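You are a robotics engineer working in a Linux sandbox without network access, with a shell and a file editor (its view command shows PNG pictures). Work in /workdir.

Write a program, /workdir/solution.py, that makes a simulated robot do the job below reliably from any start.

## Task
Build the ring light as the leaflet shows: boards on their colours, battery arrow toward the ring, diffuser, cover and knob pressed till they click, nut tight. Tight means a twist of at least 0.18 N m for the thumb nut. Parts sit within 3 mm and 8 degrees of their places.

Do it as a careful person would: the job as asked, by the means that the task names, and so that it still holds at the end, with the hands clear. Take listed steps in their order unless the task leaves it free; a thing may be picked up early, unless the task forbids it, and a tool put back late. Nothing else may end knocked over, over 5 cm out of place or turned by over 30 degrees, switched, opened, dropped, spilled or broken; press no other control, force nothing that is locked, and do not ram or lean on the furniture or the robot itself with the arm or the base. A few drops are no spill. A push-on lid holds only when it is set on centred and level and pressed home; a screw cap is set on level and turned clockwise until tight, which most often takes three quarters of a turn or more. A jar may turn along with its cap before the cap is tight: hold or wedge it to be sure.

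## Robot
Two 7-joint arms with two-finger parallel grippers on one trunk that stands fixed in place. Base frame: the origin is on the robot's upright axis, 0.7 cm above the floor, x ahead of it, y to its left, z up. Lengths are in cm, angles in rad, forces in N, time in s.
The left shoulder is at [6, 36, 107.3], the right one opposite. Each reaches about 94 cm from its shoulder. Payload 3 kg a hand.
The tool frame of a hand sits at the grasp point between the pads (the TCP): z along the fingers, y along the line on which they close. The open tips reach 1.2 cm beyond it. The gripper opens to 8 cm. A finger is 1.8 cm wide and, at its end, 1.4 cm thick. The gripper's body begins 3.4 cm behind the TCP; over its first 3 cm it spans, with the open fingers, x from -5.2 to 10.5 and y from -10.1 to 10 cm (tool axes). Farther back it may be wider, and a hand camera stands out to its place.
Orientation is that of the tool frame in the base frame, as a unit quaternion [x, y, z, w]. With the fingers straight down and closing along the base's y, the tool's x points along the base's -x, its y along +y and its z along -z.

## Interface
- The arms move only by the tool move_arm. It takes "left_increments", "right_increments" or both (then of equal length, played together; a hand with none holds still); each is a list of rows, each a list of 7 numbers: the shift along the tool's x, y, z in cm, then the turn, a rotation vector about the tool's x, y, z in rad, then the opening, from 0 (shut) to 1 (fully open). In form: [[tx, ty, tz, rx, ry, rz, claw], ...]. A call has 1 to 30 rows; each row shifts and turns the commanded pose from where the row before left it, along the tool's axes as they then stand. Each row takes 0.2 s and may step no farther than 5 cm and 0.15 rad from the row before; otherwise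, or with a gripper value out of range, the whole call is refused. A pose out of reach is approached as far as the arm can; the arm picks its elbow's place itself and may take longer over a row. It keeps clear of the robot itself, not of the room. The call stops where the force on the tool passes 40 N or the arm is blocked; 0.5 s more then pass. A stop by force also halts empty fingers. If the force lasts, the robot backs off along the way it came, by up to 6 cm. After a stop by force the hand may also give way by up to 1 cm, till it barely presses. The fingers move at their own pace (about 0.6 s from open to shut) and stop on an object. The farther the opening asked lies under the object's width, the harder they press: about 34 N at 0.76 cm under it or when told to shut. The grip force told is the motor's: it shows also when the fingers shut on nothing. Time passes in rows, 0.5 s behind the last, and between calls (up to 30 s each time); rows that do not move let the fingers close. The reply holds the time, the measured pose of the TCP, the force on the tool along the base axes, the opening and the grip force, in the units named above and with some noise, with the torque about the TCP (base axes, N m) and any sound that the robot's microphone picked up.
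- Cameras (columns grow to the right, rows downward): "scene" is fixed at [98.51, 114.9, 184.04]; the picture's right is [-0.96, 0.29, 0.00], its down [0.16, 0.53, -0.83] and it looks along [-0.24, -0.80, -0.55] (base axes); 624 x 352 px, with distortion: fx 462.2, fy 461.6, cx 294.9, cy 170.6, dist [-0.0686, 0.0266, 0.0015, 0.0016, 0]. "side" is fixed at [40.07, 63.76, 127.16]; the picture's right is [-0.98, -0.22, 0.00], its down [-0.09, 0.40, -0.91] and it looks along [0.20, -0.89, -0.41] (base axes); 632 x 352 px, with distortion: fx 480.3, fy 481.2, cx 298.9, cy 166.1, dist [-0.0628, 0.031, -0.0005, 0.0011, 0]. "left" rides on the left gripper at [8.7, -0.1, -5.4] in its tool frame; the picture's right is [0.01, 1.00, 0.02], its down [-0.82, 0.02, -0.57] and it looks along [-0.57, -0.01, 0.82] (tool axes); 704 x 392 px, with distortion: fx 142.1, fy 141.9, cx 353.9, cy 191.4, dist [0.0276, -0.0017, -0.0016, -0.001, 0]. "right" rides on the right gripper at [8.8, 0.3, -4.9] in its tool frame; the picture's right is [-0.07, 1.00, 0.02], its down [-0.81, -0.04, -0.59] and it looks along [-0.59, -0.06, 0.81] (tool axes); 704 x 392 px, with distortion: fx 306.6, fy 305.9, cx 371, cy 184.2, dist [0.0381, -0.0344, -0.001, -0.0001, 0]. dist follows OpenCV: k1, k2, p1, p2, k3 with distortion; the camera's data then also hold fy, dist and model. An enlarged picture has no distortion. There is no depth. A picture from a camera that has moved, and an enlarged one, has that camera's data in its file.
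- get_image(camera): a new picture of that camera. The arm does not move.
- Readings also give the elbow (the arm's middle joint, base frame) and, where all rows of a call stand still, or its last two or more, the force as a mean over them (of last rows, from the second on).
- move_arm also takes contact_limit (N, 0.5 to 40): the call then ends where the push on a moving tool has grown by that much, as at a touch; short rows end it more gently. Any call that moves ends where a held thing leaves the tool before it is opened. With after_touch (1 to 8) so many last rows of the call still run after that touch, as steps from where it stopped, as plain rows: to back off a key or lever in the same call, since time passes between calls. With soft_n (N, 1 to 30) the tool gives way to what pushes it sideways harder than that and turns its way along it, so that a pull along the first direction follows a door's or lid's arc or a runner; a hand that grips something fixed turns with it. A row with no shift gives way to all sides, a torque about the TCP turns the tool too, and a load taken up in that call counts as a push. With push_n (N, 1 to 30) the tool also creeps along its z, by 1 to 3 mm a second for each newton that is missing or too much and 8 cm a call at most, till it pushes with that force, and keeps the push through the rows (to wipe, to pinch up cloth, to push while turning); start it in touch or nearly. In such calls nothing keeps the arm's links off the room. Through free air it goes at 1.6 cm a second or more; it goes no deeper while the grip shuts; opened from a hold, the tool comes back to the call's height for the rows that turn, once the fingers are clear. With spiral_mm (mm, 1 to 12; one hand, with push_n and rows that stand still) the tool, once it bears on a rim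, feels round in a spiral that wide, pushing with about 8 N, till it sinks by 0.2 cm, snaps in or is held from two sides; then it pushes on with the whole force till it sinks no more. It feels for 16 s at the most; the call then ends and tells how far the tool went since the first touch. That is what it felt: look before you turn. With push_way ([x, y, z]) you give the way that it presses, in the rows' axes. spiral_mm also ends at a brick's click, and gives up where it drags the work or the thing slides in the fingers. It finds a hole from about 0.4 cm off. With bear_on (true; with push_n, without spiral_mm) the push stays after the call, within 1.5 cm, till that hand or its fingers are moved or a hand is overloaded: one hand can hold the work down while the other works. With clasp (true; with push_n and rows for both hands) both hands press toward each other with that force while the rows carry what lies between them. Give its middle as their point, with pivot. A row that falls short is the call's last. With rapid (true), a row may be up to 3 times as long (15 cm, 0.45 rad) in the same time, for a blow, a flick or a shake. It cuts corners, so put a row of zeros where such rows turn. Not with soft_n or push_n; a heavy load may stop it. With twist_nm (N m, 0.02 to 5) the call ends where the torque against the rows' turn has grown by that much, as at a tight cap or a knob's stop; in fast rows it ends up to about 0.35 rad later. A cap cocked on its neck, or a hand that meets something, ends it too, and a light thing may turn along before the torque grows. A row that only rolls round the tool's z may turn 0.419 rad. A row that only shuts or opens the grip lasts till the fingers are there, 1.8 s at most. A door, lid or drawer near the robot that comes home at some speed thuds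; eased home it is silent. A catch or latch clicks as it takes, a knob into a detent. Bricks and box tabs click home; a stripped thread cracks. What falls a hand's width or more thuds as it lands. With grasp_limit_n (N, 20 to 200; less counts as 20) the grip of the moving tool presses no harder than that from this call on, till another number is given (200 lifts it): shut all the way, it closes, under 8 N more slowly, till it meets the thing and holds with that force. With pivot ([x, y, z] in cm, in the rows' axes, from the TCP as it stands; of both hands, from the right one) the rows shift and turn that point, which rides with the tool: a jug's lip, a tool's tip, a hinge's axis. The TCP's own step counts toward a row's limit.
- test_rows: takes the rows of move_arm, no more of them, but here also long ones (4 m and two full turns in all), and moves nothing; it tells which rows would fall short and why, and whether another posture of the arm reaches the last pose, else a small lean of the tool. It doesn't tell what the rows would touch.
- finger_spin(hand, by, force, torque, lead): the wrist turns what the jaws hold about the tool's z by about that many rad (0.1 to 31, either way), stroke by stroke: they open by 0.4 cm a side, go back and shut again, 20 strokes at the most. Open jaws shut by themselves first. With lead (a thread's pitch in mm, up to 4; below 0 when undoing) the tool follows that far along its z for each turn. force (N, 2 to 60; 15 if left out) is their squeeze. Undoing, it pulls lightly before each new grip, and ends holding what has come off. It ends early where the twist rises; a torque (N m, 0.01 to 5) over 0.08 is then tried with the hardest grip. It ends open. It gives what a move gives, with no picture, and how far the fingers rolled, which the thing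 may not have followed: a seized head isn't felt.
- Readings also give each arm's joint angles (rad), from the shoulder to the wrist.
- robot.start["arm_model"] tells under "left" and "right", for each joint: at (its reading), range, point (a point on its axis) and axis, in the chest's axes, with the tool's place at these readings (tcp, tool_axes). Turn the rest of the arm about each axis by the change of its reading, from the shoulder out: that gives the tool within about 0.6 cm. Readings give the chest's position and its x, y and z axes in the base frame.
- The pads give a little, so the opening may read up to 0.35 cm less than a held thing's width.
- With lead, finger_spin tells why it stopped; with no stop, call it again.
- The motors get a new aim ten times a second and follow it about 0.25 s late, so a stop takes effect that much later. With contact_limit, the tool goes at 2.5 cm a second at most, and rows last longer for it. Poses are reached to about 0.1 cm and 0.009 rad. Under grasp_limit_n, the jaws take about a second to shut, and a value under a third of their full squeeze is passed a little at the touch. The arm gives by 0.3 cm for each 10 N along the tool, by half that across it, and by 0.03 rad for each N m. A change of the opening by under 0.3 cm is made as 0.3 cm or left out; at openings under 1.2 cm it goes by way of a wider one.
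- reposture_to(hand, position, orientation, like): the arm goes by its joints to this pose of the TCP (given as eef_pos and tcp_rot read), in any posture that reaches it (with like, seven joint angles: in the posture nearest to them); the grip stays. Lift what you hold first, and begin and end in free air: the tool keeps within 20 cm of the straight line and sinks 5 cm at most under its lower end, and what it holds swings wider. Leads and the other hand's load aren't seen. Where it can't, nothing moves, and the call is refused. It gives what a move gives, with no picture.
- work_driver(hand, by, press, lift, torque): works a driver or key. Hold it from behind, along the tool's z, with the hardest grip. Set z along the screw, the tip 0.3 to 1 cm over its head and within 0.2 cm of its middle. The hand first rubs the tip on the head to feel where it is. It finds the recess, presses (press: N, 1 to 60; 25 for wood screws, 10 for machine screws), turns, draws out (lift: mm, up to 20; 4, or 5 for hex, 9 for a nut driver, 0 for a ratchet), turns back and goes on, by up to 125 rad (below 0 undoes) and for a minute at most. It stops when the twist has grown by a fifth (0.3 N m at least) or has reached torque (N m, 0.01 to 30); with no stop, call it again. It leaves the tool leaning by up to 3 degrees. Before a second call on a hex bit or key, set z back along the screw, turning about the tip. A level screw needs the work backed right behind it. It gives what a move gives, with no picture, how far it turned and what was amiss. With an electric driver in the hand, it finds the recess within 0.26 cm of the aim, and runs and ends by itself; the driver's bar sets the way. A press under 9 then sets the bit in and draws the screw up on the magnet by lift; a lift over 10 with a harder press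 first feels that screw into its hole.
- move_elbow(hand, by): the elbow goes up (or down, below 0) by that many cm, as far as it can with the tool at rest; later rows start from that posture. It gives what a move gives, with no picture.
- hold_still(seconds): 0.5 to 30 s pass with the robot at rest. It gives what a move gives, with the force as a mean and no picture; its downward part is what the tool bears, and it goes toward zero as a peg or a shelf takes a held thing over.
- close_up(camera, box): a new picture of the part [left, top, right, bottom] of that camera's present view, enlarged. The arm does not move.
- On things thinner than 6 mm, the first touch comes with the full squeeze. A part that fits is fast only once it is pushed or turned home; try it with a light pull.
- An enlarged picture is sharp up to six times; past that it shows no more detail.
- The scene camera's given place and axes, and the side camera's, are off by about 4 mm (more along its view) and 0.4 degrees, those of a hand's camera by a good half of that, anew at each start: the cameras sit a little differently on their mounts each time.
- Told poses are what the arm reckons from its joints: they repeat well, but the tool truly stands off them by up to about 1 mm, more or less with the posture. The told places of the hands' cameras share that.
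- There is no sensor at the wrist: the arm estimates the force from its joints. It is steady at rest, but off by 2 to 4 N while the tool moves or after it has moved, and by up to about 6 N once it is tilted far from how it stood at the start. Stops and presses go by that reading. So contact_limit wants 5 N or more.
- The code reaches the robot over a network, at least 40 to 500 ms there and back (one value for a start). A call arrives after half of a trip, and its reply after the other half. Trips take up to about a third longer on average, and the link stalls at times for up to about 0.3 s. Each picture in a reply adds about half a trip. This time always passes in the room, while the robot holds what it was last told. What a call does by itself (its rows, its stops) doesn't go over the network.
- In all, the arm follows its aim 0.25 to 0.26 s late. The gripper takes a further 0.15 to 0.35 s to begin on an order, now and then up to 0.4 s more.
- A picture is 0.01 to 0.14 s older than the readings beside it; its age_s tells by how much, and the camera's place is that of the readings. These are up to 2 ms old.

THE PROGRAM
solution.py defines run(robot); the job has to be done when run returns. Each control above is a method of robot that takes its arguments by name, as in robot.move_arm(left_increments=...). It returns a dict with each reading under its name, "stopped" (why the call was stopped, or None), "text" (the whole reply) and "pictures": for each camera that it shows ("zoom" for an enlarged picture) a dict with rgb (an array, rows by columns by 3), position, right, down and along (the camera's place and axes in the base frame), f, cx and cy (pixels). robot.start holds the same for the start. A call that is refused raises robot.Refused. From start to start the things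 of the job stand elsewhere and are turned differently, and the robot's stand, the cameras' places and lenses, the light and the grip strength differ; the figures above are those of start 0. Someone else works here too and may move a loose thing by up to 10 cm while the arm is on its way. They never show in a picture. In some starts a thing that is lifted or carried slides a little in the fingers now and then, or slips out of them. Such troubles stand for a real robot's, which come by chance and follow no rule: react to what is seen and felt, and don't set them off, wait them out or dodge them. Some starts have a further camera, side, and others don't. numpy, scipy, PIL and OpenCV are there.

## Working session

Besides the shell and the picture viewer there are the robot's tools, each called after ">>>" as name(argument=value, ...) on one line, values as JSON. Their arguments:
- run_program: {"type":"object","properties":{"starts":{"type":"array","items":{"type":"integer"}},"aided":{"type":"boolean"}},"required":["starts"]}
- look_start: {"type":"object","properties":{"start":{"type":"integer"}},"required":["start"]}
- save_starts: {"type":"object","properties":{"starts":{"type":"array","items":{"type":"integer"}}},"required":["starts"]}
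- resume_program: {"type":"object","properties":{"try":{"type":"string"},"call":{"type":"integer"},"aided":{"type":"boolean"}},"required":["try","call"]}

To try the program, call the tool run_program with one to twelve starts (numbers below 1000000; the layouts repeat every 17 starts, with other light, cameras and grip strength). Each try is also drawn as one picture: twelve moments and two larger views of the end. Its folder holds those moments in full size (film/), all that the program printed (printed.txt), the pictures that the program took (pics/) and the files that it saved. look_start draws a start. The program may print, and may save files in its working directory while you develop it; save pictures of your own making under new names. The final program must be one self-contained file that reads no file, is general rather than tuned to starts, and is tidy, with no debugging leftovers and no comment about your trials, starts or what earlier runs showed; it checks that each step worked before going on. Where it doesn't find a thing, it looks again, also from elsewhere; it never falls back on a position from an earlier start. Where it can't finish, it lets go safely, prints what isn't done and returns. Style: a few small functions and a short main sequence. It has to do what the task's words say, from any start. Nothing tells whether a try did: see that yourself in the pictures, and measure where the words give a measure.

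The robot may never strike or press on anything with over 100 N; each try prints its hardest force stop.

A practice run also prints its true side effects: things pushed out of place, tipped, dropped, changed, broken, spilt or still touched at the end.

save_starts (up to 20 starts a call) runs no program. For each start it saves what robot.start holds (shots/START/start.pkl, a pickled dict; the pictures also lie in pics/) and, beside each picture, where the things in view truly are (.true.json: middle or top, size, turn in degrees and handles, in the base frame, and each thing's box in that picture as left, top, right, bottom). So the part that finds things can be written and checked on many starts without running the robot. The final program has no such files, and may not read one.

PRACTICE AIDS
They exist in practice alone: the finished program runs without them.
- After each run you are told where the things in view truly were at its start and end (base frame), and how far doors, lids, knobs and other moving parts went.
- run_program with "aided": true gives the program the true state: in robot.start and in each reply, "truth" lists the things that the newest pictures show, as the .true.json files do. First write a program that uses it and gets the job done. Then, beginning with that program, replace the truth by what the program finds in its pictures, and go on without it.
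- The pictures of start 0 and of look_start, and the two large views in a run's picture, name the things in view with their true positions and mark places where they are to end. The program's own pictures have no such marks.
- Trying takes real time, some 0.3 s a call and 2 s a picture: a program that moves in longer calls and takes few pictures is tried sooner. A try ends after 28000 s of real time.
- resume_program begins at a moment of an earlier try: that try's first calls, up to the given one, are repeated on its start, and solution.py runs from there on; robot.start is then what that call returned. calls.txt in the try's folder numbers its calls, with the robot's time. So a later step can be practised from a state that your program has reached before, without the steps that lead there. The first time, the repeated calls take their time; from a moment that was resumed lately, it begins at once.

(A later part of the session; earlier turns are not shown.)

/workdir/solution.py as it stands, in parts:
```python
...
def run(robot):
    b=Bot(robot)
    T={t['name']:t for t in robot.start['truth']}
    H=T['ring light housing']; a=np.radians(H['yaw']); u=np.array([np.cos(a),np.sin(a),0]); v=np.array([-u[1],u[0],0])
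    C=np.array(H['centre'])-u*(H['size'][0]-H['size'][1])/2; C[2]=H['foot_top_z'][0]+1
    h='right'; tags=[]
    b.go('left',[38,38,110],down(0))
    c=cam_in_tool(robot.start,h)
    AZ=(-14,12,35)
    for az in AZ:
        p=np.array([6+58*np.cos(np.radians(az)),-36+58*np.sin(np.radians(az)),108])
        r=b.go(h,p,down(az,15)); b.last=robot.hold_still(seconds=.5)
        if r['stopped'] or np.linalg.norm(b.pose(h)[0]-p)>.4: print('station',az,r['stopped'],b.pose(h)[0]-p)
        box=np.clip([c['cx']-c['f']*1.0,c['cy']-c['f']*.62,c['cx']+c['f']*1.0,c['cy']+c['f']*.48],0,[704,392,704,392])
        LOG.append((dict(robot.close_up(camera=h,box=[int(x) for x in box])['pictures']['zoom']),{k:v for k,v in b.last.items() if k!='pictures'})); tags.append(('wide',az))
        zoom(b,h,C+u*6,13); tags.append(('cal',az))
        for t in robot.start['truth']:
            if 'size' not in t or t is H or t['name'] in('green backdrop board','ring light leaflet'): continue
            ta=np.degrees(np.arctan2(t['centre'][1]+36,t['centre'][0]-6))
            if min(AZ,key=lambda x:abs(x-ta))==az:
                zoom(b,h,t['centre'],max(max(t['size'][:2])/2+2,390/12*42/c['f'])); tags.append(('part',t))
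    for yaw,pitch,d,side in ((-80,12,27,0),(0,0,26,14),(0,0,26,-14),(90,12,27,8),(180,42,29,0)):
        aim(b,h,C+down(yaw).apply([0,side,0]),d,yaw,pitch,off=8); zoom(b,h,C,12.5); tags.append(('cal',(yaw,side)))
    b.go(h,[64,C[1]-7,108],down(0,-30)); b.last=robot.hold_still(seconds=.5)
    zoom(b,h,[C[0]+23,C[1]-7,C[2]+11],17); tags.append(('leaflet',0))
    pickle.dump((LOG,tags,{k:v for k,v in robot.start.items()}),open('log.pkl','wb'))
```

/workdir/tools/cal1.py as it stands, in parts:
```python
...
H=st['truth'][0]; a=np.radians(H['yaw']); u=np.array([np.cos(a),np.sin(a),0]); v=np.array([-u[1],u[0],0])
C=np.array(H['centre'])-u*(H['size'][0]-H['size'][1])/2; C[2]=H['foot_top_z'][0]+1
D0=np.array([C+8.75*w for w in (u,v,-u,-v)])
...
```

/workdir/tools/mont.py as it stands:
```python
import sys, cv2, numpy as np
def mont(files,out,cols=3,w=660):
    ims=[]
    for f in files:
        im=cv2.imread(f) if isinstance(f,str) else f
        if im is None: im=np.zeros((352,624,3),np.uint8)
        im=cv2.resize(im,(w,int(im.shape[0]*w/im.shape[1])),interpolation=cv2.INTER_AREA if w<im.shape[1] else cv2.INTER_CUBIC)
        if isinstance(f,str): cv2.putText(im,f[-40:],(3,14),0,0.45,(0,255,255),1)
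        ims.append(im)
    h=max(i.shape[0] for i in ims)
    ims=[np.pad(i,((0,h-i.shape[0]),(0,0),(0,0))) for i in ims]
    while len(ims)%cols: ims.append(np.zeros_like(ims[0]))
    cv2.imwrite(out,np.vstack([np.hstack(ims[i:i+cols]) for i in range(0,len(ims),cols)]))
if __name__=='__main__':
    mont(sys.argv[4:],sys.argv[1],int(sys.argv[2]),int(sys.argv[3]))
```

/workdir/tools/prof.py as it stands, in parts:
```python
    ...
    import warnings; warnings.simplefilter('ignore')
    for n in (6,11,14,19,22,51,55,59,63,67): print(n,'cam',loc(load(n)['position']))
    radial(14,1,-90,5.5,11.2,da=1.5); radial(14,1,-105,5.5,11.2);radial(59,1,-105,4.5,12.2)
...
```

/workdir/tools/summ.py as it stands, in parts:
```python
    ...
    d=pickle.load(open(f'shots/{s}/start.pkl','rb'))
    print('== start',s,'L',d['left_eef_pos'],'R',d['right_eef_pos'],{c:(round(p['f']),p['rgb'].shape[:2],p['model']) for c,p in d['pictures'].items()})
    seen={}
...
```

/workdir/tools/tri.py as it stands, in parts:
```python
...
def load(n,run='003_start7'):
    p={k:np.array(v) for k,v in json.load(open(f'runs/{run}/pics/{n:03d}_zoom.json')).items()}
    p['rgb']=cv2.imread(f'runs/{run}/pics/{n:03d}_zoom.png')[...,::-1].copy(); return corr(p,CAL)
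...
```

View /workdir/out/a.png

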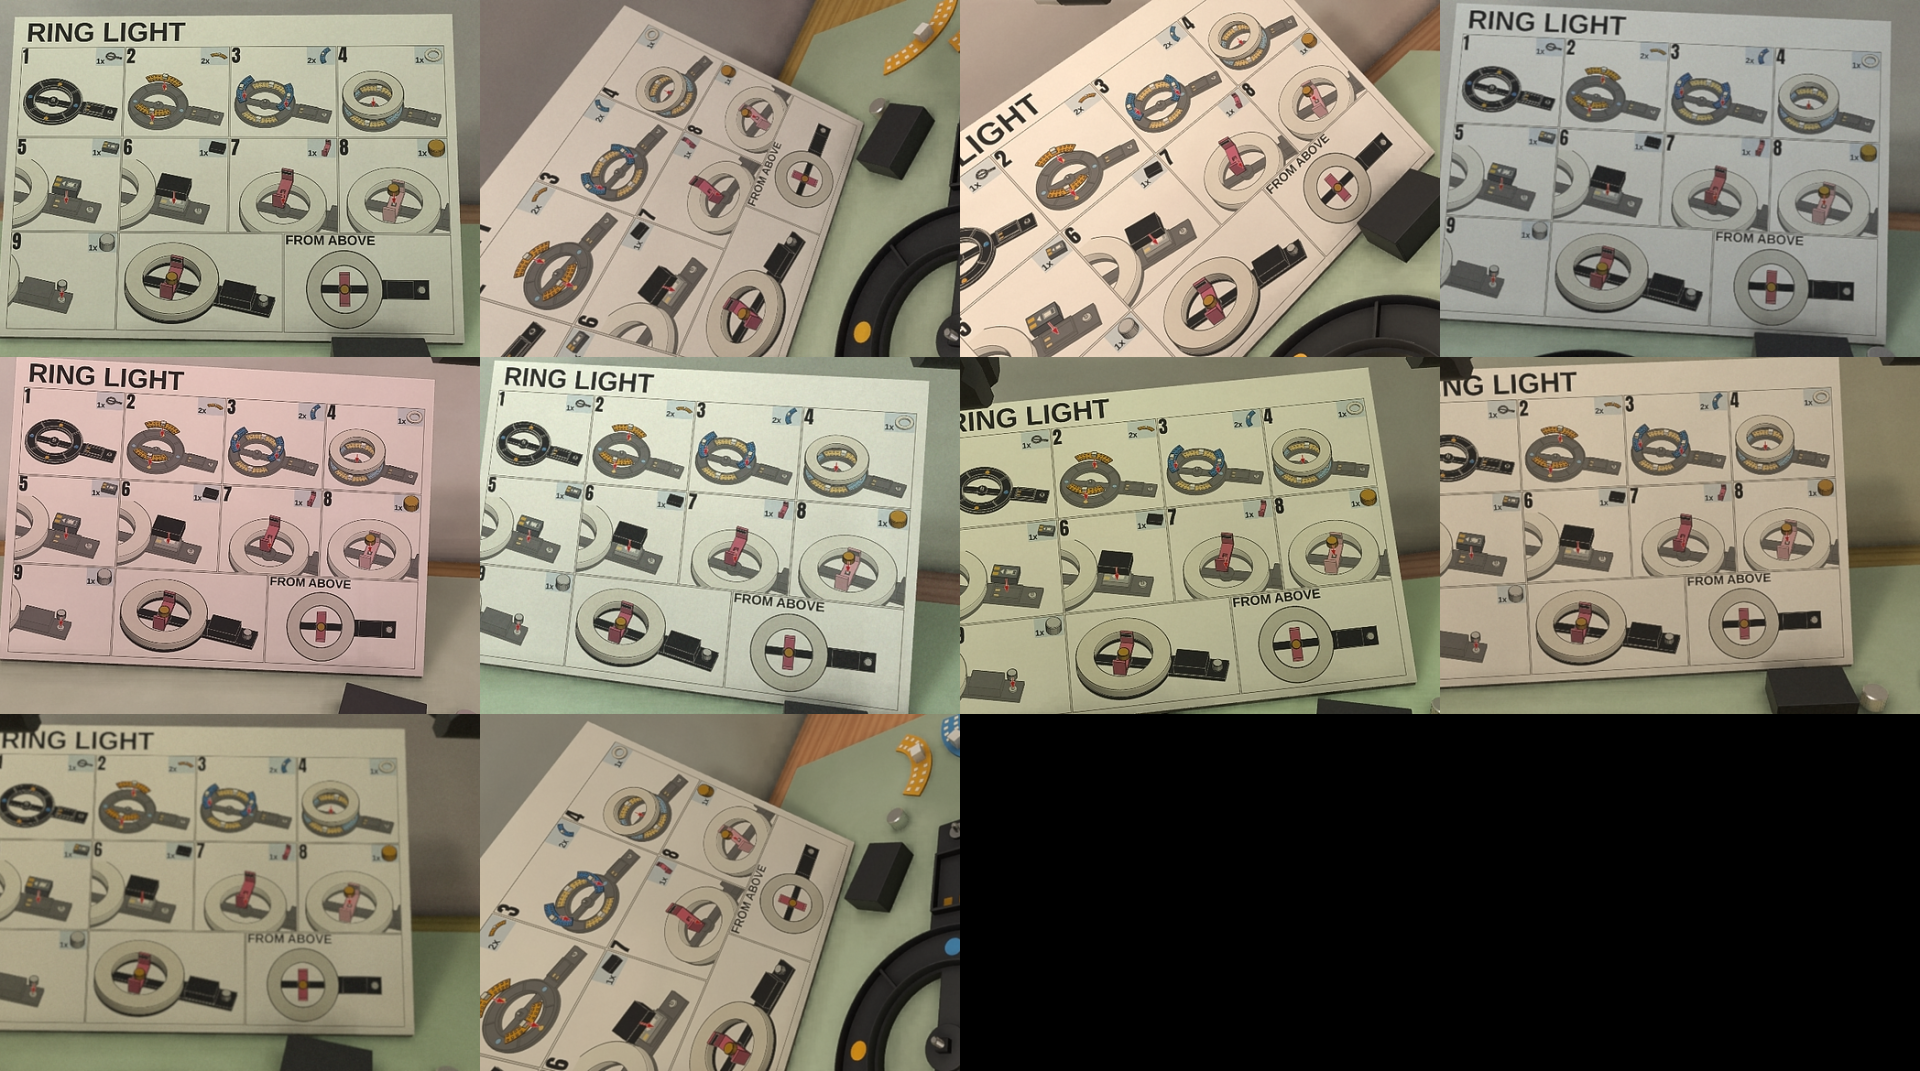

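View /workdir/out/b.png

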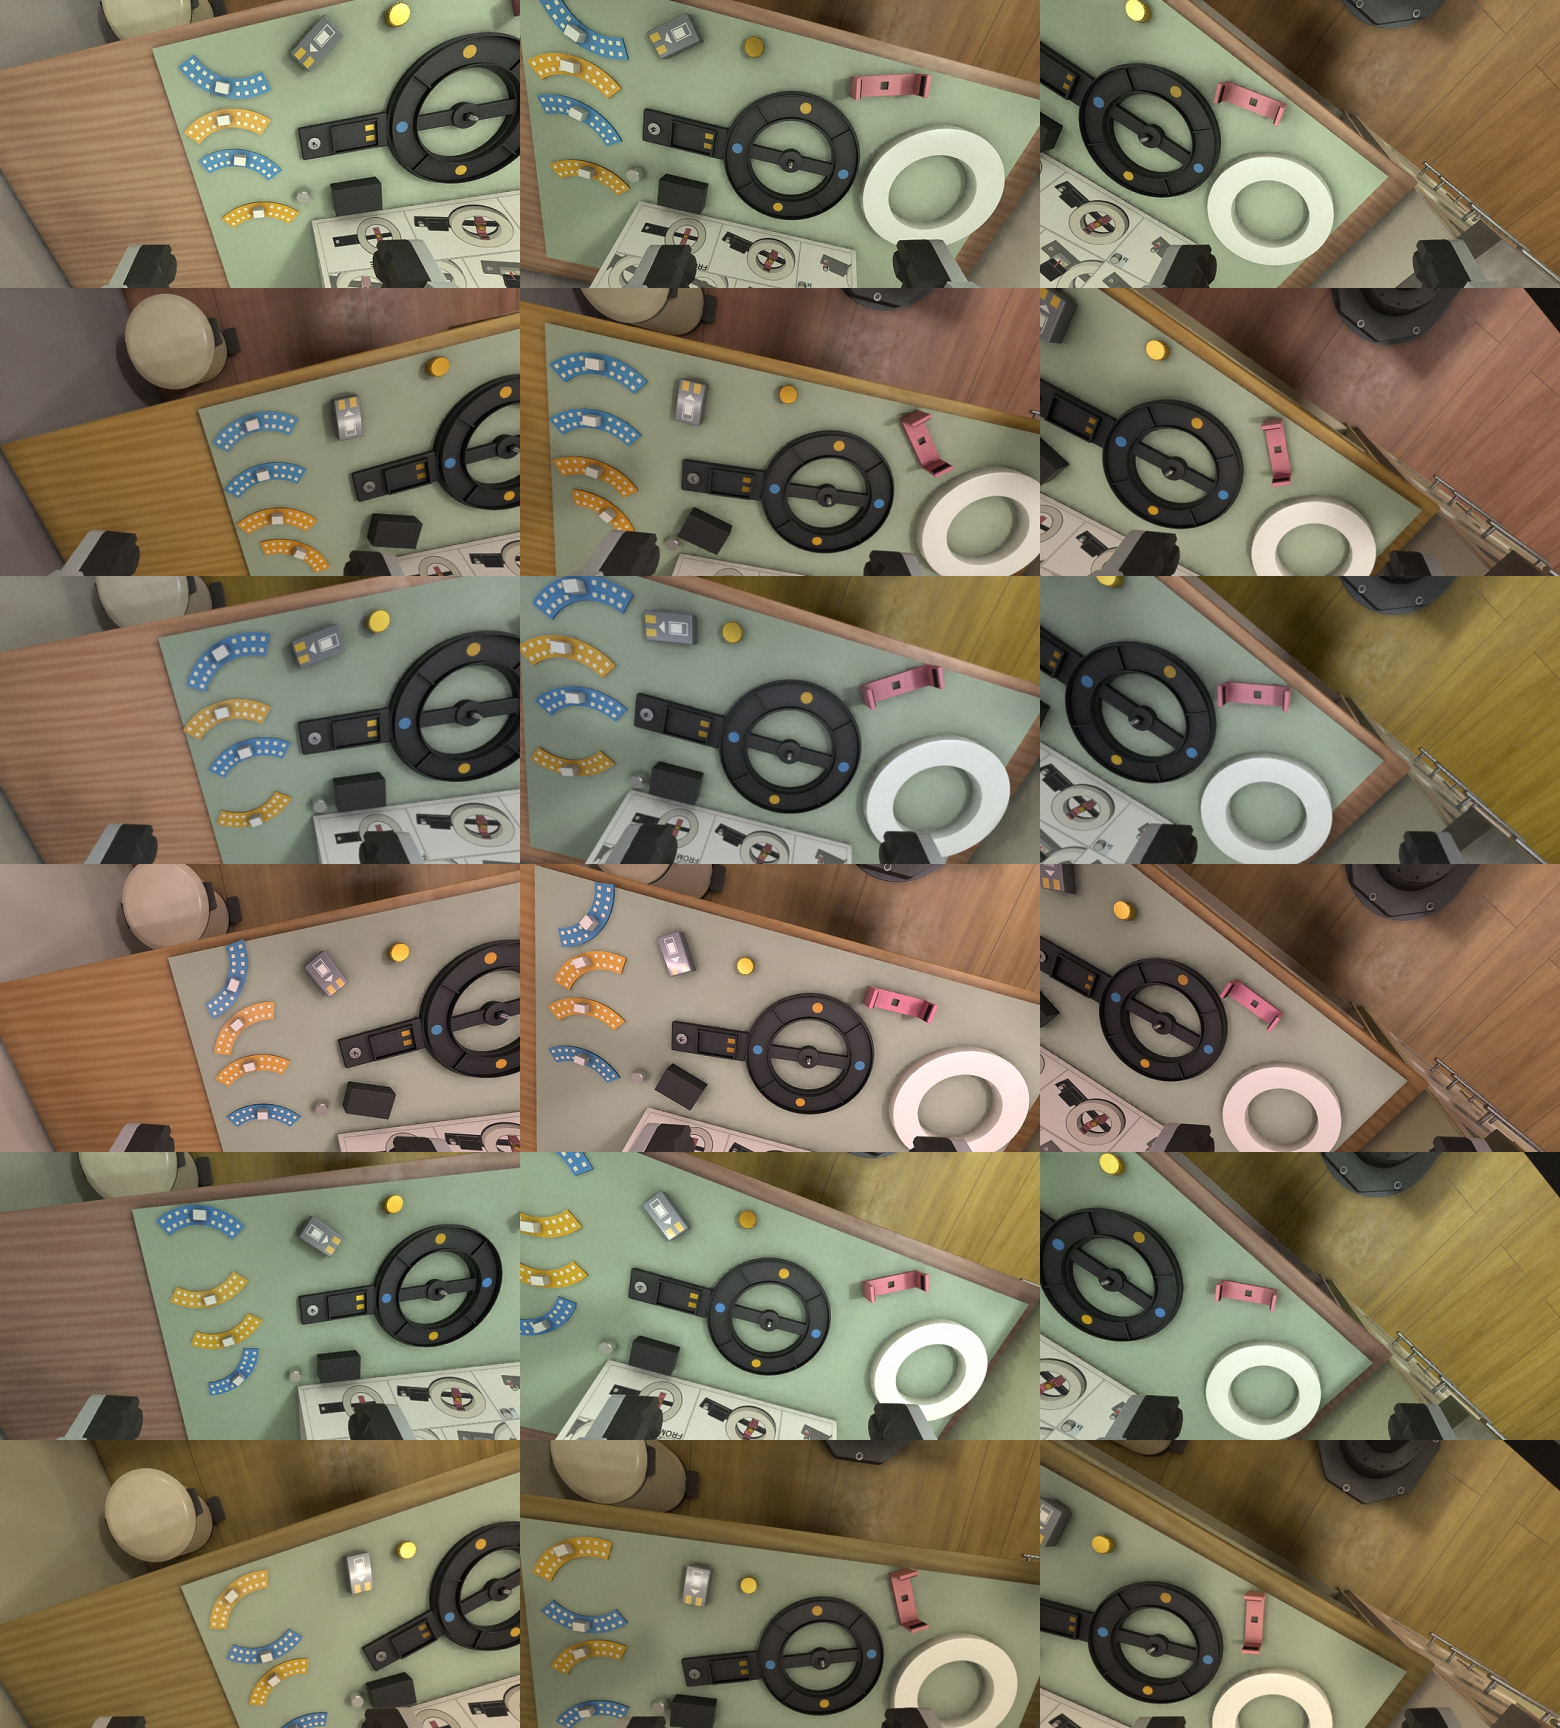

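```bash
cd /workdir; mkdir -p src; cat > src/a_shapes.py <<'E'
"""Builds the ring light with the right arm and its hand camera.

Every part is found by its colours, measured by fitting its edges in a close-up, carried to
its seat on the housing, measured again in the fingers, set in by touch and then checked.
Lengths are in cm and poses are 4x4 matrices in the base frame.
"""
import itertools
from collections import namedtuple

import cv2
import numpy as np
from scipy import ndimage
from scipy.optimize import least_squares
from scipy.spatial.transform import Rotation

inv, norm = np.linalg.inv, np.linalg.norm


class Trouble(Exception):
    """A step did not go as planned."""


# ---------------------------------------------------------------- geometry

def frame(x=0.0, y=0.0, z=0.0, yaw=0.0):
    """A level pose, turned by yaw degrees."""
    return motion([x, y, z, 0, 0, np.radians(yaw)])


def motion(step):
    """The pose (or poses) given by a shift and a rotation vector."""
    step = np.asarray(step, float)
    pose = np.zeros(step.shape[:-1] + (4, 4))
    pose[..., :3, :3] = Rotation.from_rotvec(step[..., 3:]).as_matrix()
    pose[..., :3, 3], pose[..., 3, 3] = step[..., :3], 1
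    return pose


def step_of(pose):
    """The inverse of motion."""
    return np.r_[pose[:3, 3], Rotation.from_matrix(pose[:3, :3]).as_rotvec()]


def apply(pose, points):
    return np.asarray(points, float) @ pose[:3, :3].T + pose[:3, 3]


def yaw_of(pose):
    return np.degrees(np.arctan2(pose[1, 0], pose[0, 0]))


def tilt_of(pose):
    return np.degrees(np.arccos(np.clip(pose[2, 2], -1, 1)))


def wrap(angle, period=360):
    return (angle + period / 2) % period - period / 2


def rect(width, depth, x=0.0, y=0.0):
    return np.array([[-1, -1], [1, -1], [1, 1], [-1, 1]]) * [width / 2, depth / 2] + [x, y]


def arc(radius, x=0.0, y=0.0, start=0, end=357):
    angle = np.radians(np.linspace(start, end, abs(end - start) // 3 + 1))
    return radius * np.c_[np.cos(angle), np.sin(angle)] + [x, y]


def turned(outline, angle):
    return outline @ frame(yaw=angle)[:2, :2].T


# ---------------------------------------------------------------- the kit, at its nominal size

class Shape:
    """A solid made of layers: (outline, height, colour, heights at which it shows an edge)."""
    CELL = 0.025

    def __init__(self, *layers, spacing=0.2):
        corners = np.vstack([layer[0] for layer in layers])
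        self.low, self.high = corners.min(0), corners.max(0)
        self.top = max(layer[1] for layer in layers)
        self.radius = norm(corners, axis=1).max()
        self.colour = layers[0][2]
        size = self.cell(self.high)[::-1] + 3
        self.heights, self.colours = np.zeros(size, np.float32), np.zeros(size, np.uint8)
        edges = []
        for outline, height, colour, levels in layers:
            cv2.fillPoly(self.heights, [self.cell(outline)], height)
            cv2.fillPoly(self.colours, [self.cell(outline)], colour)
            ring = np.vstack([outline, outline[:1]])
            way = np.r_[0, np.cumsum(norm(np.diff(ring, axis=0), axis=1))]
            count = 4 * int(np.ceil(way[-1] / spacing / 4))
            at = (np.arange(count) + 0.5) * way[-1] / count
            xy, ahead = (np.c_[np.interp(a, way, ring[:, 0]), np.interp(a, way, ring[:, 1])]
                         for a in (at, at + 0.01))
            for z in np.multiply.outer(levels, np.ones(count)):
                trust = (0.3 if colour in (BLACK, MAT) else 1) * np.where(z > 0, 1, 0.3)
                edges.append(np.c_[xy, z, ahead, z, trust])
        self.heights = cv2.erode(self.heights, np.ones((3, 3)))
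        edges = np.vstack(edges or [np.zeros((0, 7))])
        self.points, self.ahead, self.trust = edges[:, :3], edges[:, 3:6], edges[:, 6]

    def cell(self, xy):
        return np.round((xy - self.low) / self.CELL).astype(np.int32) + 2

    def read(self, grid, xy):
        at = np.clip(self.cell(xy), 0, np.array(grid.shape[::-1]) - 1)
        return grid[at[..., 1], at[..., 0]]

    def hides(self, points, eye):
        """Which of the points lie behind this solid, seen from the eye (all in its frame)."""
        rays = eye - points
        rise = np.where(abs(rays[:, 2]) < 1e-6, 1e-6, rays[:, 2])
        ends = np.sort(np.clip((np.array([[0], [self.top]]) - points[:, 2]) / rise, 0, 1), 0)
        way = ends[0] + (ends[1] - ends[0]) * np.linspace(0.04, 1, 40)[:, None] ** 1.5
        probe = points + way[..., None] * rays
        z = probe[..., 2]
        return ((z > 0) & (z < self.read(self.heights, probe[..., :2]) - 0.01)).any(0)


MAT, BLACK, GREY, YELLOW, BLUE, PINK = range(6)
POCKET, TRAY, SHAFT, FLOOR, HUB = 8.5, 15.3, 21.2, 1.0, 1.4


def housing_shape():
    window = np.vstack([arc(6.4, start=10, end=170), arc(1.78, start=142, end=38)])
    body = np.vstack([arc(10.6, start=14, end=346), [[23.12, -2.5], [23.12, 2.5]]])
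    return Shape(
        (body, FLOOR, BLACK, [0, FLOOR]),
        (arc(10.3), 1.87, BLACK, [1.87]), (arc(10.08), FLOOR, BLACK, []),
        (arc(6.95), 1.87, BLACK, []), (arc(6.72), FLOOR, BLACK, [1.87]),
        *[(side * window, 0, MAT, [0, FLOOR]) for side in (1, -1)],
        (arc(1.78), HUB, BLACK, [HUB]), (rect(1, 1), 2.1, BLACK, []), (arc(0.3), 3.2, GREY, []),
        *[(turned(arc(0.8, POCKET), a), FLOOR, YELLOW if a % 180 else BLUE, [FLOOR])
          for a in range(0, 360, 90)],
        (rect(6.66, 4.22, TRAY), 1.95, BLACK, [1.95]), (rect(6.14, 3.76, TRAY), FLOOR, BLACK, []),
        *[(rect(1.2, 0.8, 13.03, y), FLOOR, YELLOW, [1.02]) for y in (-0.8, 0.8)],
        (arc(0.9, SHAFT), HUB, GREY, [HUB]), (arc(0.3, SHAFT), 2.4, GREY, []),
        spacing=0.3)


def board_shape(colour):
    plate = np.vstack([arc(9.92, start=-43, end=43), arc(7.08, start=43, end=-43)])
    lamps = [turned(rect(0.5, 0.5, r), side * a)
             for r in (7.8, 9.2) for a in (14, 22, 30, 38) for side in (1, -1)]
    return Shape((plate - [POCKET, 0], 0.3, colour, [0.3]),
                 *[(lamp - [POCKET, 0], 0.3, GREY, [0.35]) for lamp in lamps],
                 (rect(1.37, 1.77), 1.68, GREY, [1.68]), spacing=0.26)


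def battery_shape():
    label = [np.array([[-1.17, 0], [-0.45, -0.74], [-0.45, 0.74]]),
             rect(2.3, 1.46, 1.28), rect(1.4, 1.03, 1.01)]
    return Shape((rect(5.9, 3.5), 2.05, GREY, [0, 2.05]),
                 *[(rect(1.3, 0.88, -2.17, y), 2.05, YELLOW, [2.11]) for y in (-0.79, 0.79)],
                 *[(mark, 2.05, GREY, [2.11]) for mark in label], spacing=0.15)


def cradle_shape():
    return Shape((rect(2.78, 9.16), 0.78, PINK, [0, 0.78]), (rect(1.06, 1.06), 0, PINK, [0.8]),
                 *[(rect(2.5, 0.3, 0, y), 3.7, BLACK, []) for y in (-3.9, 3.9)],
                 *[(rect(2.76, 0.56, 0, y), 3.96, PINK, [3.96]) for y in (-4.29, 4.29)],
                 spacing=0.12)


def cap_shape(radius, height, colour):
    return Shape((arc(radius), height - 0.1, colour, [0, height - 0.1]),
                 (arc(radius - 0.1), height, colour, [height]), spacing=0.08)


HOUSING = housing_shape()
BOARDS = {colour: board_shape(colour) for colour in (YELLOW, BLUE)}
DIFFUSER = Shape((arc(10.6), 2.2, GREY, [0, 2.2]), (arc(6.4), 0, GREY, [0, 2.2]), spacing=0.3)
BATTERY = battery_shape()
COVER = Shape((rect(7.17, 4.77), 2.48, BLACK, [0, 2.48]), spacing=0.12)
CRADLE = cradle_shape()
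NUT = cap_shape(1.3, 1.5, YELLOW)
KNOB = cap_shape(1.1, 1.6, GREY)
FINGER = Shape((np.array([[-0.1, 1.3], [1.55, 1.3], [1.55, -0.6], [2.8, -2.4], [2.8, -4],
                          [1.0, -4], [0.8, -0.8], [-0.1, -0.8]]), 2.0, BLACK, []))


E
cat > src/b_view.py <<'E'
# ---------------------------------------------------------------- pictures

Fit = namedtuple("Fit", "pose quality seen points normals targets weights")


class View:
    """An undistorted picture with its camera's pose, and the solids that stand in its way."""

    def __init__(self, picture, mount, blockers=()):
        self.told = camera_pose(picture)
        self.pose = self.told @ mount
        self.focal = picture["f"]
        self.centre = np.array([picture["cx"], picture["cy"]]) - 0.5
        self.blockers = list(blockers)
        self.rgb = cv2.GaussianBlur(np.float32(picture["rgb"]), (0, 0), 1.1)
        self.size = np.array(self.rgb.shape[1::-1])
        light = np.sqrt(cv2.blur(self.rgb.mean(2), (7, 7)) + 10)[..., None]
        gx, gy = (cv2.Sobel(self.rgb, -1, *order) / 8 / light for order in ((1, 0), (0, 1)))
        self.tensor = np.dstack([(gx * gx).sum(2), (gx * gy).sum(2), (gy * gy).sum(2)])

    def project(self, points):
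        local = apply(inv(self.pose), points)
        return self.centre + self.focal * local[..., :2] / np.maximum(local[..., 2:], 0.1)

    def shows(self, points, blockers=()):
        pixels = self.project(points)
        seen = ((pixels > 3) & (pixels < self.size - 4)).all(-1)
        for shape, pose in self.blockers + list(blockers):
            back = inv(pose)
            seen[seen] = ~shape.hides(apply(back, points[seen]), apply(back, self.pose[:3, 3]))
        return seen

    def outline(self, shape, poses, chosen):
        """Pixels and unit normals of the chosen edge points, at one pose or many."""
        axes, origin = np.swapaxes(poses[..., :3, :3], -1, -2), poses[..., None, :3, 3]
        pixels = self.project(shape.points[chosen] @ axes + origin)
        along = self.project(shape.ahead[chosen] @ axes + origin) - pixels
        return pixels, along[..., ::-1] * [1, -1] / (norm(along, axis=-1, keepdims=True) + 1e-9)


def camera_pose(picture):
    pose = np.eye(4)
    axes = np.column_stack([picture[name] for name in ("right", "down", "along")])
    pose[:3, :3], pose[:3, 3] = Rotation.from_matrix(axes).as_matrix(), picture["position"]
    return pose


def sample(image, pixels):
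    return cv2.remap(image, np.float32(pixels), None, cv2.INTER_LINEAR)


def edge_strength(tensor, nx, ny):
    """How clearly (0 to 1) an edge runs across the direction nx, ny."""
    xx, xy, yy = np.moveaxis(tensor, -1, 0)
    across = np.maximum(nx * nx * xx + 2 * nx * ny * xy + ny * ny * yy, 0)
    contrast = np.maximum(np.sqrt(across) - np.sqrt(abs(xx + yy - across)) - 0.08, 0)
    return contrast / (contrast + 0.5)


def search(view, shape, pose, axes, span):
    """The pose, within span along and about the axes, whose edges best cover the picture's."""
    span, best = np.array(span, float), np.zeros(6)
    angles = np.arange(12) * np.pi / 12
    strength = [np.float32(edge_strength(view.tensor, np.cos(a), np.sin(a))) for a in angles]
    local = inv(axes) @ pose
    for _ in range(4):
        pose = axes @ motion(best) @ local
        chosen = np.flatnonzero(view.shows(apply(pose, shape.points), [(shape, pose)]))
        if len(chosen) < 10:
            break
        chosen = chosen[np.linspace(0, len(chosen) - 1, min(len(chosen), 240)).astype(int)]
        tried = axes @ motion(best + np.vstack([np.zeros(6), np.diag(span)])) @ local
        pixels = view.outline(shape, tried, chosen)[0]
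        travel = norm(pixels[1:] - pixels[0], axis=2).mean(1)
        stride = max(1.5, travel.max() / 7)
        counts = np.ceil(travel / stride - 0.01).astype(int)
        steps = best + np.array(list(itertools.product(
            *[np.linspace(-s, s, 2 * n + 1) for s, n in zip(span, counts)])))
        spread = np.ones((2 * int(stride / 2) + 1,) * 2)
        maps = np.array([cv2.GaussianBlur(cv2.dilate(m, spread), (0, 0), stride / 3)
                         for m in strength])
        pixels, normals = view.outline(shape, axes @ motion(steps) @ local, chosen)
        u, v = np.moveaxis(np.clip(np.round(pixels).astype(int), 0, view.size - 1), -1, 0)
        kind = np.round(np.arctan2(normals[..., 1], normals[..., 0]) * 12 / np.pi).astype(int)
        best = steps[np.argmax(maps[kind % 12, v, u] @ np.sqrt(shape.trust[chosen]))]
        span = 1.6 * span / np.maximum(counts, 1)
        if stride <= 1.5:
            break
    return best


def fit(view, shape, pose, axes, span, slack=0.0):
    """Fits the shape's edges to the picture. It may move by span, and in fine by slack too."""
    step, local = search(view, shape, pose, axes, span), inv(axes) @ pose
    prior = np.diag(1 / (np.maximum(span, slack) + 1e-6) ** 2)
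    pose = axes @ motion(step) @ local
    chosen = view.shows(apply(pose, shape.points), [(shape, pose)])
    if chosen.sum() < 10:
        return Fit(pose, 0.0, 0.0, *[None] * 4)
    trust, rows, offsets = shape.trust[chosen], np.arange(chosen.sum()), np.arange(-14, 15)
    depth = norm(apply(pose, shape.points[chosen]) - view.pose[:3, 3], axis=1)
    blur = np.hypot(0.9, 0.022 * view.focal / depth)[:, None]
    for width in (2.5, 2, 1.5, 1.2, 1, 1, 1):
        poses = axes @ motion(step + np.vstack([np.zeros(6), 1e-4 * np.eye(6)])) @ local
        pixels, normals = view.outline(shape, poses, chosen)
        slopes = ((pixels[1:] - pixels[0]) * normals[0]).sum(2).T / 1e-4
        pixels, normals = pixels[0], normals[0]
        tensor = sample(view.tensor, pixels[:, None] + offsets[:, None] * normals[:, None])
        profile = edge_strength(tensor, normals[:, :1], normals[:, 1:])
        before, here, after = profile[:, :-2], profile[:, 1:-1], profile[:, 2:]
        bend = np.maximum(2 * here - before - after, 1e-6)
        shifts = offsets[1:-1] + np.clip((after - before) / (2 * bend), -0.5, 0.5)
        merit = here * (here > before) * (here >= after) * np.exp(-(shifts / width / blur) ** 2 / 2)
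        pick = merit.argmax(1)
        shift, merit = shifts[rows, pick], merit[rows, pick]
        weights = trust * merit * here[rows, pick] / blur[:, 0] ** 2
        step = step + np.linalg.solve(slopes.T * weights @ slopes + prior,
                                      slopes.T * weights @ shift - prior @ step)
    quality = np.average(np.minimum(merit / 0.4, 1), weights=trust)
    return Fit(axes @ motion(step) @ local, quality, chosen.mean(), shape.points[chosen],
               normals, pixels + shift[:, None] * normals, weights)


E
cat > tools/t1.py <<'E'
import sys,pickle,time; sys.path.insert(0,'tools')
exec(open('src/a_shapes.py').read()+open('src/b_view.py').read())
from mont import mont
np.set_printoptions(precision=3,suppress=True,linewidth=170)
def sized(p,s): return p@np.diag([s,s,s,1])
def rigid(p):
    p=p.copy(); p[:3,:3]/=norm(p[:3,0]); return p
def draw(view,shape,pose,txt=''):
    im=np.clip(view.rgb[...,::-1]*1.1+10,0,255).astype(np.uint8).copy()
    P=apply(pose,shape.points); P=P[view.shows(P,[(shape,pose)])]
    for u in view.project(P): cv2.circle(im,tuple(int(round(x*8)) for x in u),7,(0,0,255),-1,cv2.LINE_AA,3)
    cv2.putText(im,txt,(3,20),0,.7,(255,0,255),2); return im
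def fingers(rd):
    T=np.eye(4);T[:3,:3]=Rotation.from_quat(rd['right_tcp_rot']).as_matrix();T[:3,3]=rd['right_eef_pos'];w=rd['right_gripper_width']/2
    return [(FINGER,T@np.array([[0,0,1,-1],[sd,0,0,sd*w],[0,1,0,0],[0,0,0,1]])) for sd in (1,-1)]
def truth_pose(t,s):
    p=frame(*t['centre'][:2],t['foot_top_z'][0],t['yaw'])
    if 'housing' in t['name']: p=p@frame(-6.3*s)
    if 'light board' in t['name']: p=p@frame(0,.95*s,0,90)
    return p
SH={'ring light housing':HOUSING,'yellow light board':BOARDS[YELLOW],'blue light board':BOARDS[BLUE],'battery pack':BATTERY,'phone cradle':CRADLE,'battery cover':COVER,'diffuser ring':DIFFUSER,'thumb nut':NUT,'dimmer knob':KNOB}
def bundle(views,fits,pose,marks=False):
    def res(x):
        out=[x[:6]/[.25,.25,.35,.005,.005,.005]*3]
        for v,f in zip(views,fits):
            v.pose=v.told@motion(x[:6])
            w=f.weights
            if marks: 
                r=norm(f.points[:,:2],axis=1); w=w*((abs(r-8.5)<1)|((abs(r-13)<.8)&(abs(f.points[:,1])<1.3))|((abs(r-21.2)<1)&(abs(f.points[:,1])<1.3)))
            out.append(((v.project(apply(frame(*x[6:10]),f.points*x[10]))-f.targets)*f.normals).sum(1)*np.sqrt(w))
        return np.concatenate(out)
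    return least_squares(res,np.r_[np.zeros(6),pose[:3,3],yaw_of(pose),1]).x
if __name__=='__main__':
  ims=[];CAL={}
  for st_ in (0,1,2,3,4,5,6,8,9,10):
    LOG,tags,st=pickle.load(open(f'runs/005_start{st_}/log.pkl','rb'))
    H=st['truth'][0]; s=(H['size'][0]+H['size'][1])/55; hp=truth_pose(H,s)
    views=[View(p,np.eye(4),fingers(rd)) for (p,rd),t in zip(LOG,tags) if t[0]=='cal']
    t0=time.time()
    fits=[fit(v,HOUSING,sized(hp,s),hp,[1,1,0,0,0,.04],[1,1,1,.02,.02,.04]) for v in views]
    print(st_,'q',np.array([f.quality for f in fits]).round(2),'t %.2f'%((time.time()-t0)/8))
    for use,m in ((range(8),0),(range(8),1),((1,4,5,6,7),1),((4,5,7),1)):
        x=bundle([views[i] for i in use],[fits[i] for i in use],hp,m)
        print('   ',x[:3],np.degrees(x[3:6]).round(2),x[6:9]-hp[:3,3],'%.2f %.4f'%(x[9]-yaw_of(hp),x[10]/s))
        if m and len(use)==8: CAL[st_]=x
    if st_ in(3,5): ims+=[draw(v,HOUSING,f.pose) for v,f in list(zip(views,fits))[4:7:2]]
  mont(ims,'out/a.png',2,704); pickle.dump(CAL,open('out/cal.pkl','wb'))
E
python3 tools/t1.py
```

```text
0 q [0.86 0.86 0.84 0.85 0.8  0.84 0.83 0.81] t 0.15
    [ 0.001 -0.26   0.007] [ 0.02 -0.11 -0.07] [ 0.015  0.035 -0.069] -0.42 0.9995
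    [-0.002 -0.229 -0.018] [ 0.06 -0.11 -0.07] [ 0.013  0.036 -0.027] -0.43 1.0005
    [-0.016 -0.219 -0.021] [ 0.09 -0.08 -0.11] [ 0.018  0.038 -0.039] -0.39 1.0012
    [-0.013 -0.2   -0.107] [ 0.08 -0.09 -0.11] [-0.014  0.038  0.044] -0.40 1.0009
1 q [0.85 0.88 0.84 0.84 0.78 0.86 0.8  0.85] t 0.13
    [-0.167 -0.198 -0.111] [ 0.03  0.2  -0.14] [-0.033  0.023 -0.001] -0.37 0.9980
    [-0.162 -0.18  -0.132] [ 0.06  0.19 -0.14] [-0.033  0.024  0.032] -0.36 0.9994
    [-0.144 -0.171 -0.118] [ 0.07  0.17 -0.13] [-0.037  0.027  0.046] -0.37 0.9985
    [-0.141 -0.173 -0.073] [ 0.08  0.16 -0.14] [-0.023  0.022  0.011] -0.38 0.9977
2 q [0.86 0.91 0.83 0.83 0.81 0.86 0.81 0.83] t 0.13
    [-0.006 -0.169 -0.062] [-0.31 -0.07 -0.02] [-0.134  0.064  0.011] 0.25 0.9972
    [-0.009 -0.151 -0.075] [-0.29 -0.07 -0.01] [-0.132  0.065  0.045] 0.23 0.9985
    [-0.012 -0.115 -0.096] [-0.22 -0.06 -0.02] [-0.144  0.058  0.083] 0.23 0.9977
    [-0.05  -0.1   -0.063] [-0.18  0.01 -0.05] [-0.129  0.046  0.045] 0.26 0.9980
3 q [0.84 0.87 0.79 0.81 0.77 0.83 0.79 0.81] t 0.13
    [ 0.139 -0.255 -0.112] [ 0.21 -0.    0.12] [ 0.023  0.035 -0.061] -0.08 0.9984
    [ 0.141 -0.231 -0.14 ] [ 0.24 -0.01  0.12] [ 0.021  0.038 -0.017] -0.08 0.9999
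    [ 0.133 -0.229 -0.133] [0.25 0.01 0.09] [ 0.025  0.042 -0.028] -0.05 1.0002
    [ 0.156 -0.258 -0.138] [ 0.18 -0.03  0.09] [ 0.024  0.043 -0.025] -0.08 0.9999
4 q [0.87 0.89 0.87 0.85 0.74 0.86 0.84 0.84] t 0.14
    [-0.288 -0.051  0.083] [0.12 0.22 0.35] [ 0.028 -0.08  -0.062] -0.39 1.0004
    [-0.285 -0.035  0.059] [0.14 0.22 0.34] [ 0.023 -0.078 -0.017] -0.40 1.0016
    [-0.217 -0.037  0.057] [0.12 0.11 0.25] [ 0.012 -0.074  0.004] -0.32 1.0011
    [-0.15  -0.051  0.002] [ 0.08 -0.02  0.28] [-0.009 -0.066  0.061] -0.37 1.0001
5 q [0.87 0.89 0.85 0.83 0.81 0.87 0.83 0.85] t 0.13
    [-0.023 -0.133  0.194] [ 0.   -0.21  0.29] [-0.081  0.046  0.1  ] -0.36 0.9967
    [-0.026 -0.121  0.181] [ 0.02 -0.21  0.29] [-0.078  0.049  0.127] -0.37 0.9983
    [-0.032 -0.103  0.176] [ 0.05 -0.19  0.27] [-0.083  0.053  0.139] -0.35 0.9981
    [-0.025 -0.078 -0.045] [-0.01 -0.18  0.26] [-0.165  0.05   0.346] -0.34 0.9978
6 q [0.87 0.89 0.86 0.85 0.82 0.88 0.85 0.86] t 0.13
    [ 0.042 -0.105 -0.235] [-0.2   0.01 -0.03] [ 0.044 -0.082 -0.051] -0.33 0.9991
    [ 0.036 -0.09  -0.237] [-0.17  0.01 -0.03] [ 0.047 -0.078 -0.029] -0.33 1.0003
    [ 0.012 -0.109 -0.194] [-0.17  0.03 -0.02] [ 0.073 -0.076 -0.098] -0.34 1.0010
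    [ 0.036 -0.083 -0.043] [-0.03 -0.02 -0.01] [ 0.125 -0.074 -0.218] -0.35 1.0000
8 q [0.87 0.89 0.86 0.85 0.78 0.87 0.79 0.85] t 0.13
    [-0.228 -0.024  0.162] [-0.   -0.17  0.21] [ 0.043  0.16  -0.046] -0.43 0.9981
    [-0.219 -0.009  0.144] [ 0.02 -0.19  0.2 ] [ 0.047  0.161 -0.024] -0.41 0.9996
    [-0.201 -0.02   0.14 ] [ 0.01 -0.23  0.17] [ 0.054  0.161 -0.046] -0.38 1.0004
    [-0.193 -0.006 -0.008] [-0.   -0.24  0.17] [-0.001  0.161  0.095] -0.39 1.0000
9 q [0.81 0.83 0.82 0.78 0.77 0.83 0.78 0.79] t 0.13
    [ 0.077 -0.1    0.226] [-0.24 -0.16 -0.01] [ 0.051 -0.012 -0.001] -0.36 0.9964
    [ 0.079 -0.055  0.189] [-0.18 -0.16 -0.01] [ 0.051 -0.007  0.053] -0.35 0.9982
    [ 0.054 -0.082  0.21 ] [-0.22 -0.13 -0.01] [ 0.063 -0.008  0.018] -0.35 0.9984
    [0.076 0.022 0.017] [-0.11 -0.15  0.01] [-0.014 -0.004  0.226] -0.37 0.9977
10 q [0.86 0.88 0.87 0.85 0.78 0.86 0.8  0.85] t 0.14
    [-0.242 -0.243 -0.256] [ 0.02 -0.2   0.04] [ 0.006 -0.004 -0.038] -0.44 0.9982
    [-0.23  -0.228 -0.276] [ 0.04 -0.22  0.04] [ 0.008 -0.004 -0.009] -0.43 0.9998
    [-0.228 -0.222 -0.247] [ 0.06 -0.22  0.01] [ 0.013 -0.006 -0.018] -0.41 0.9992
    [-0.233 -0.237 -0.073] [ 0.07 -0.22  0.  ] [ 0.078 -0.014 -0.182] -0.40 0.9989
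```

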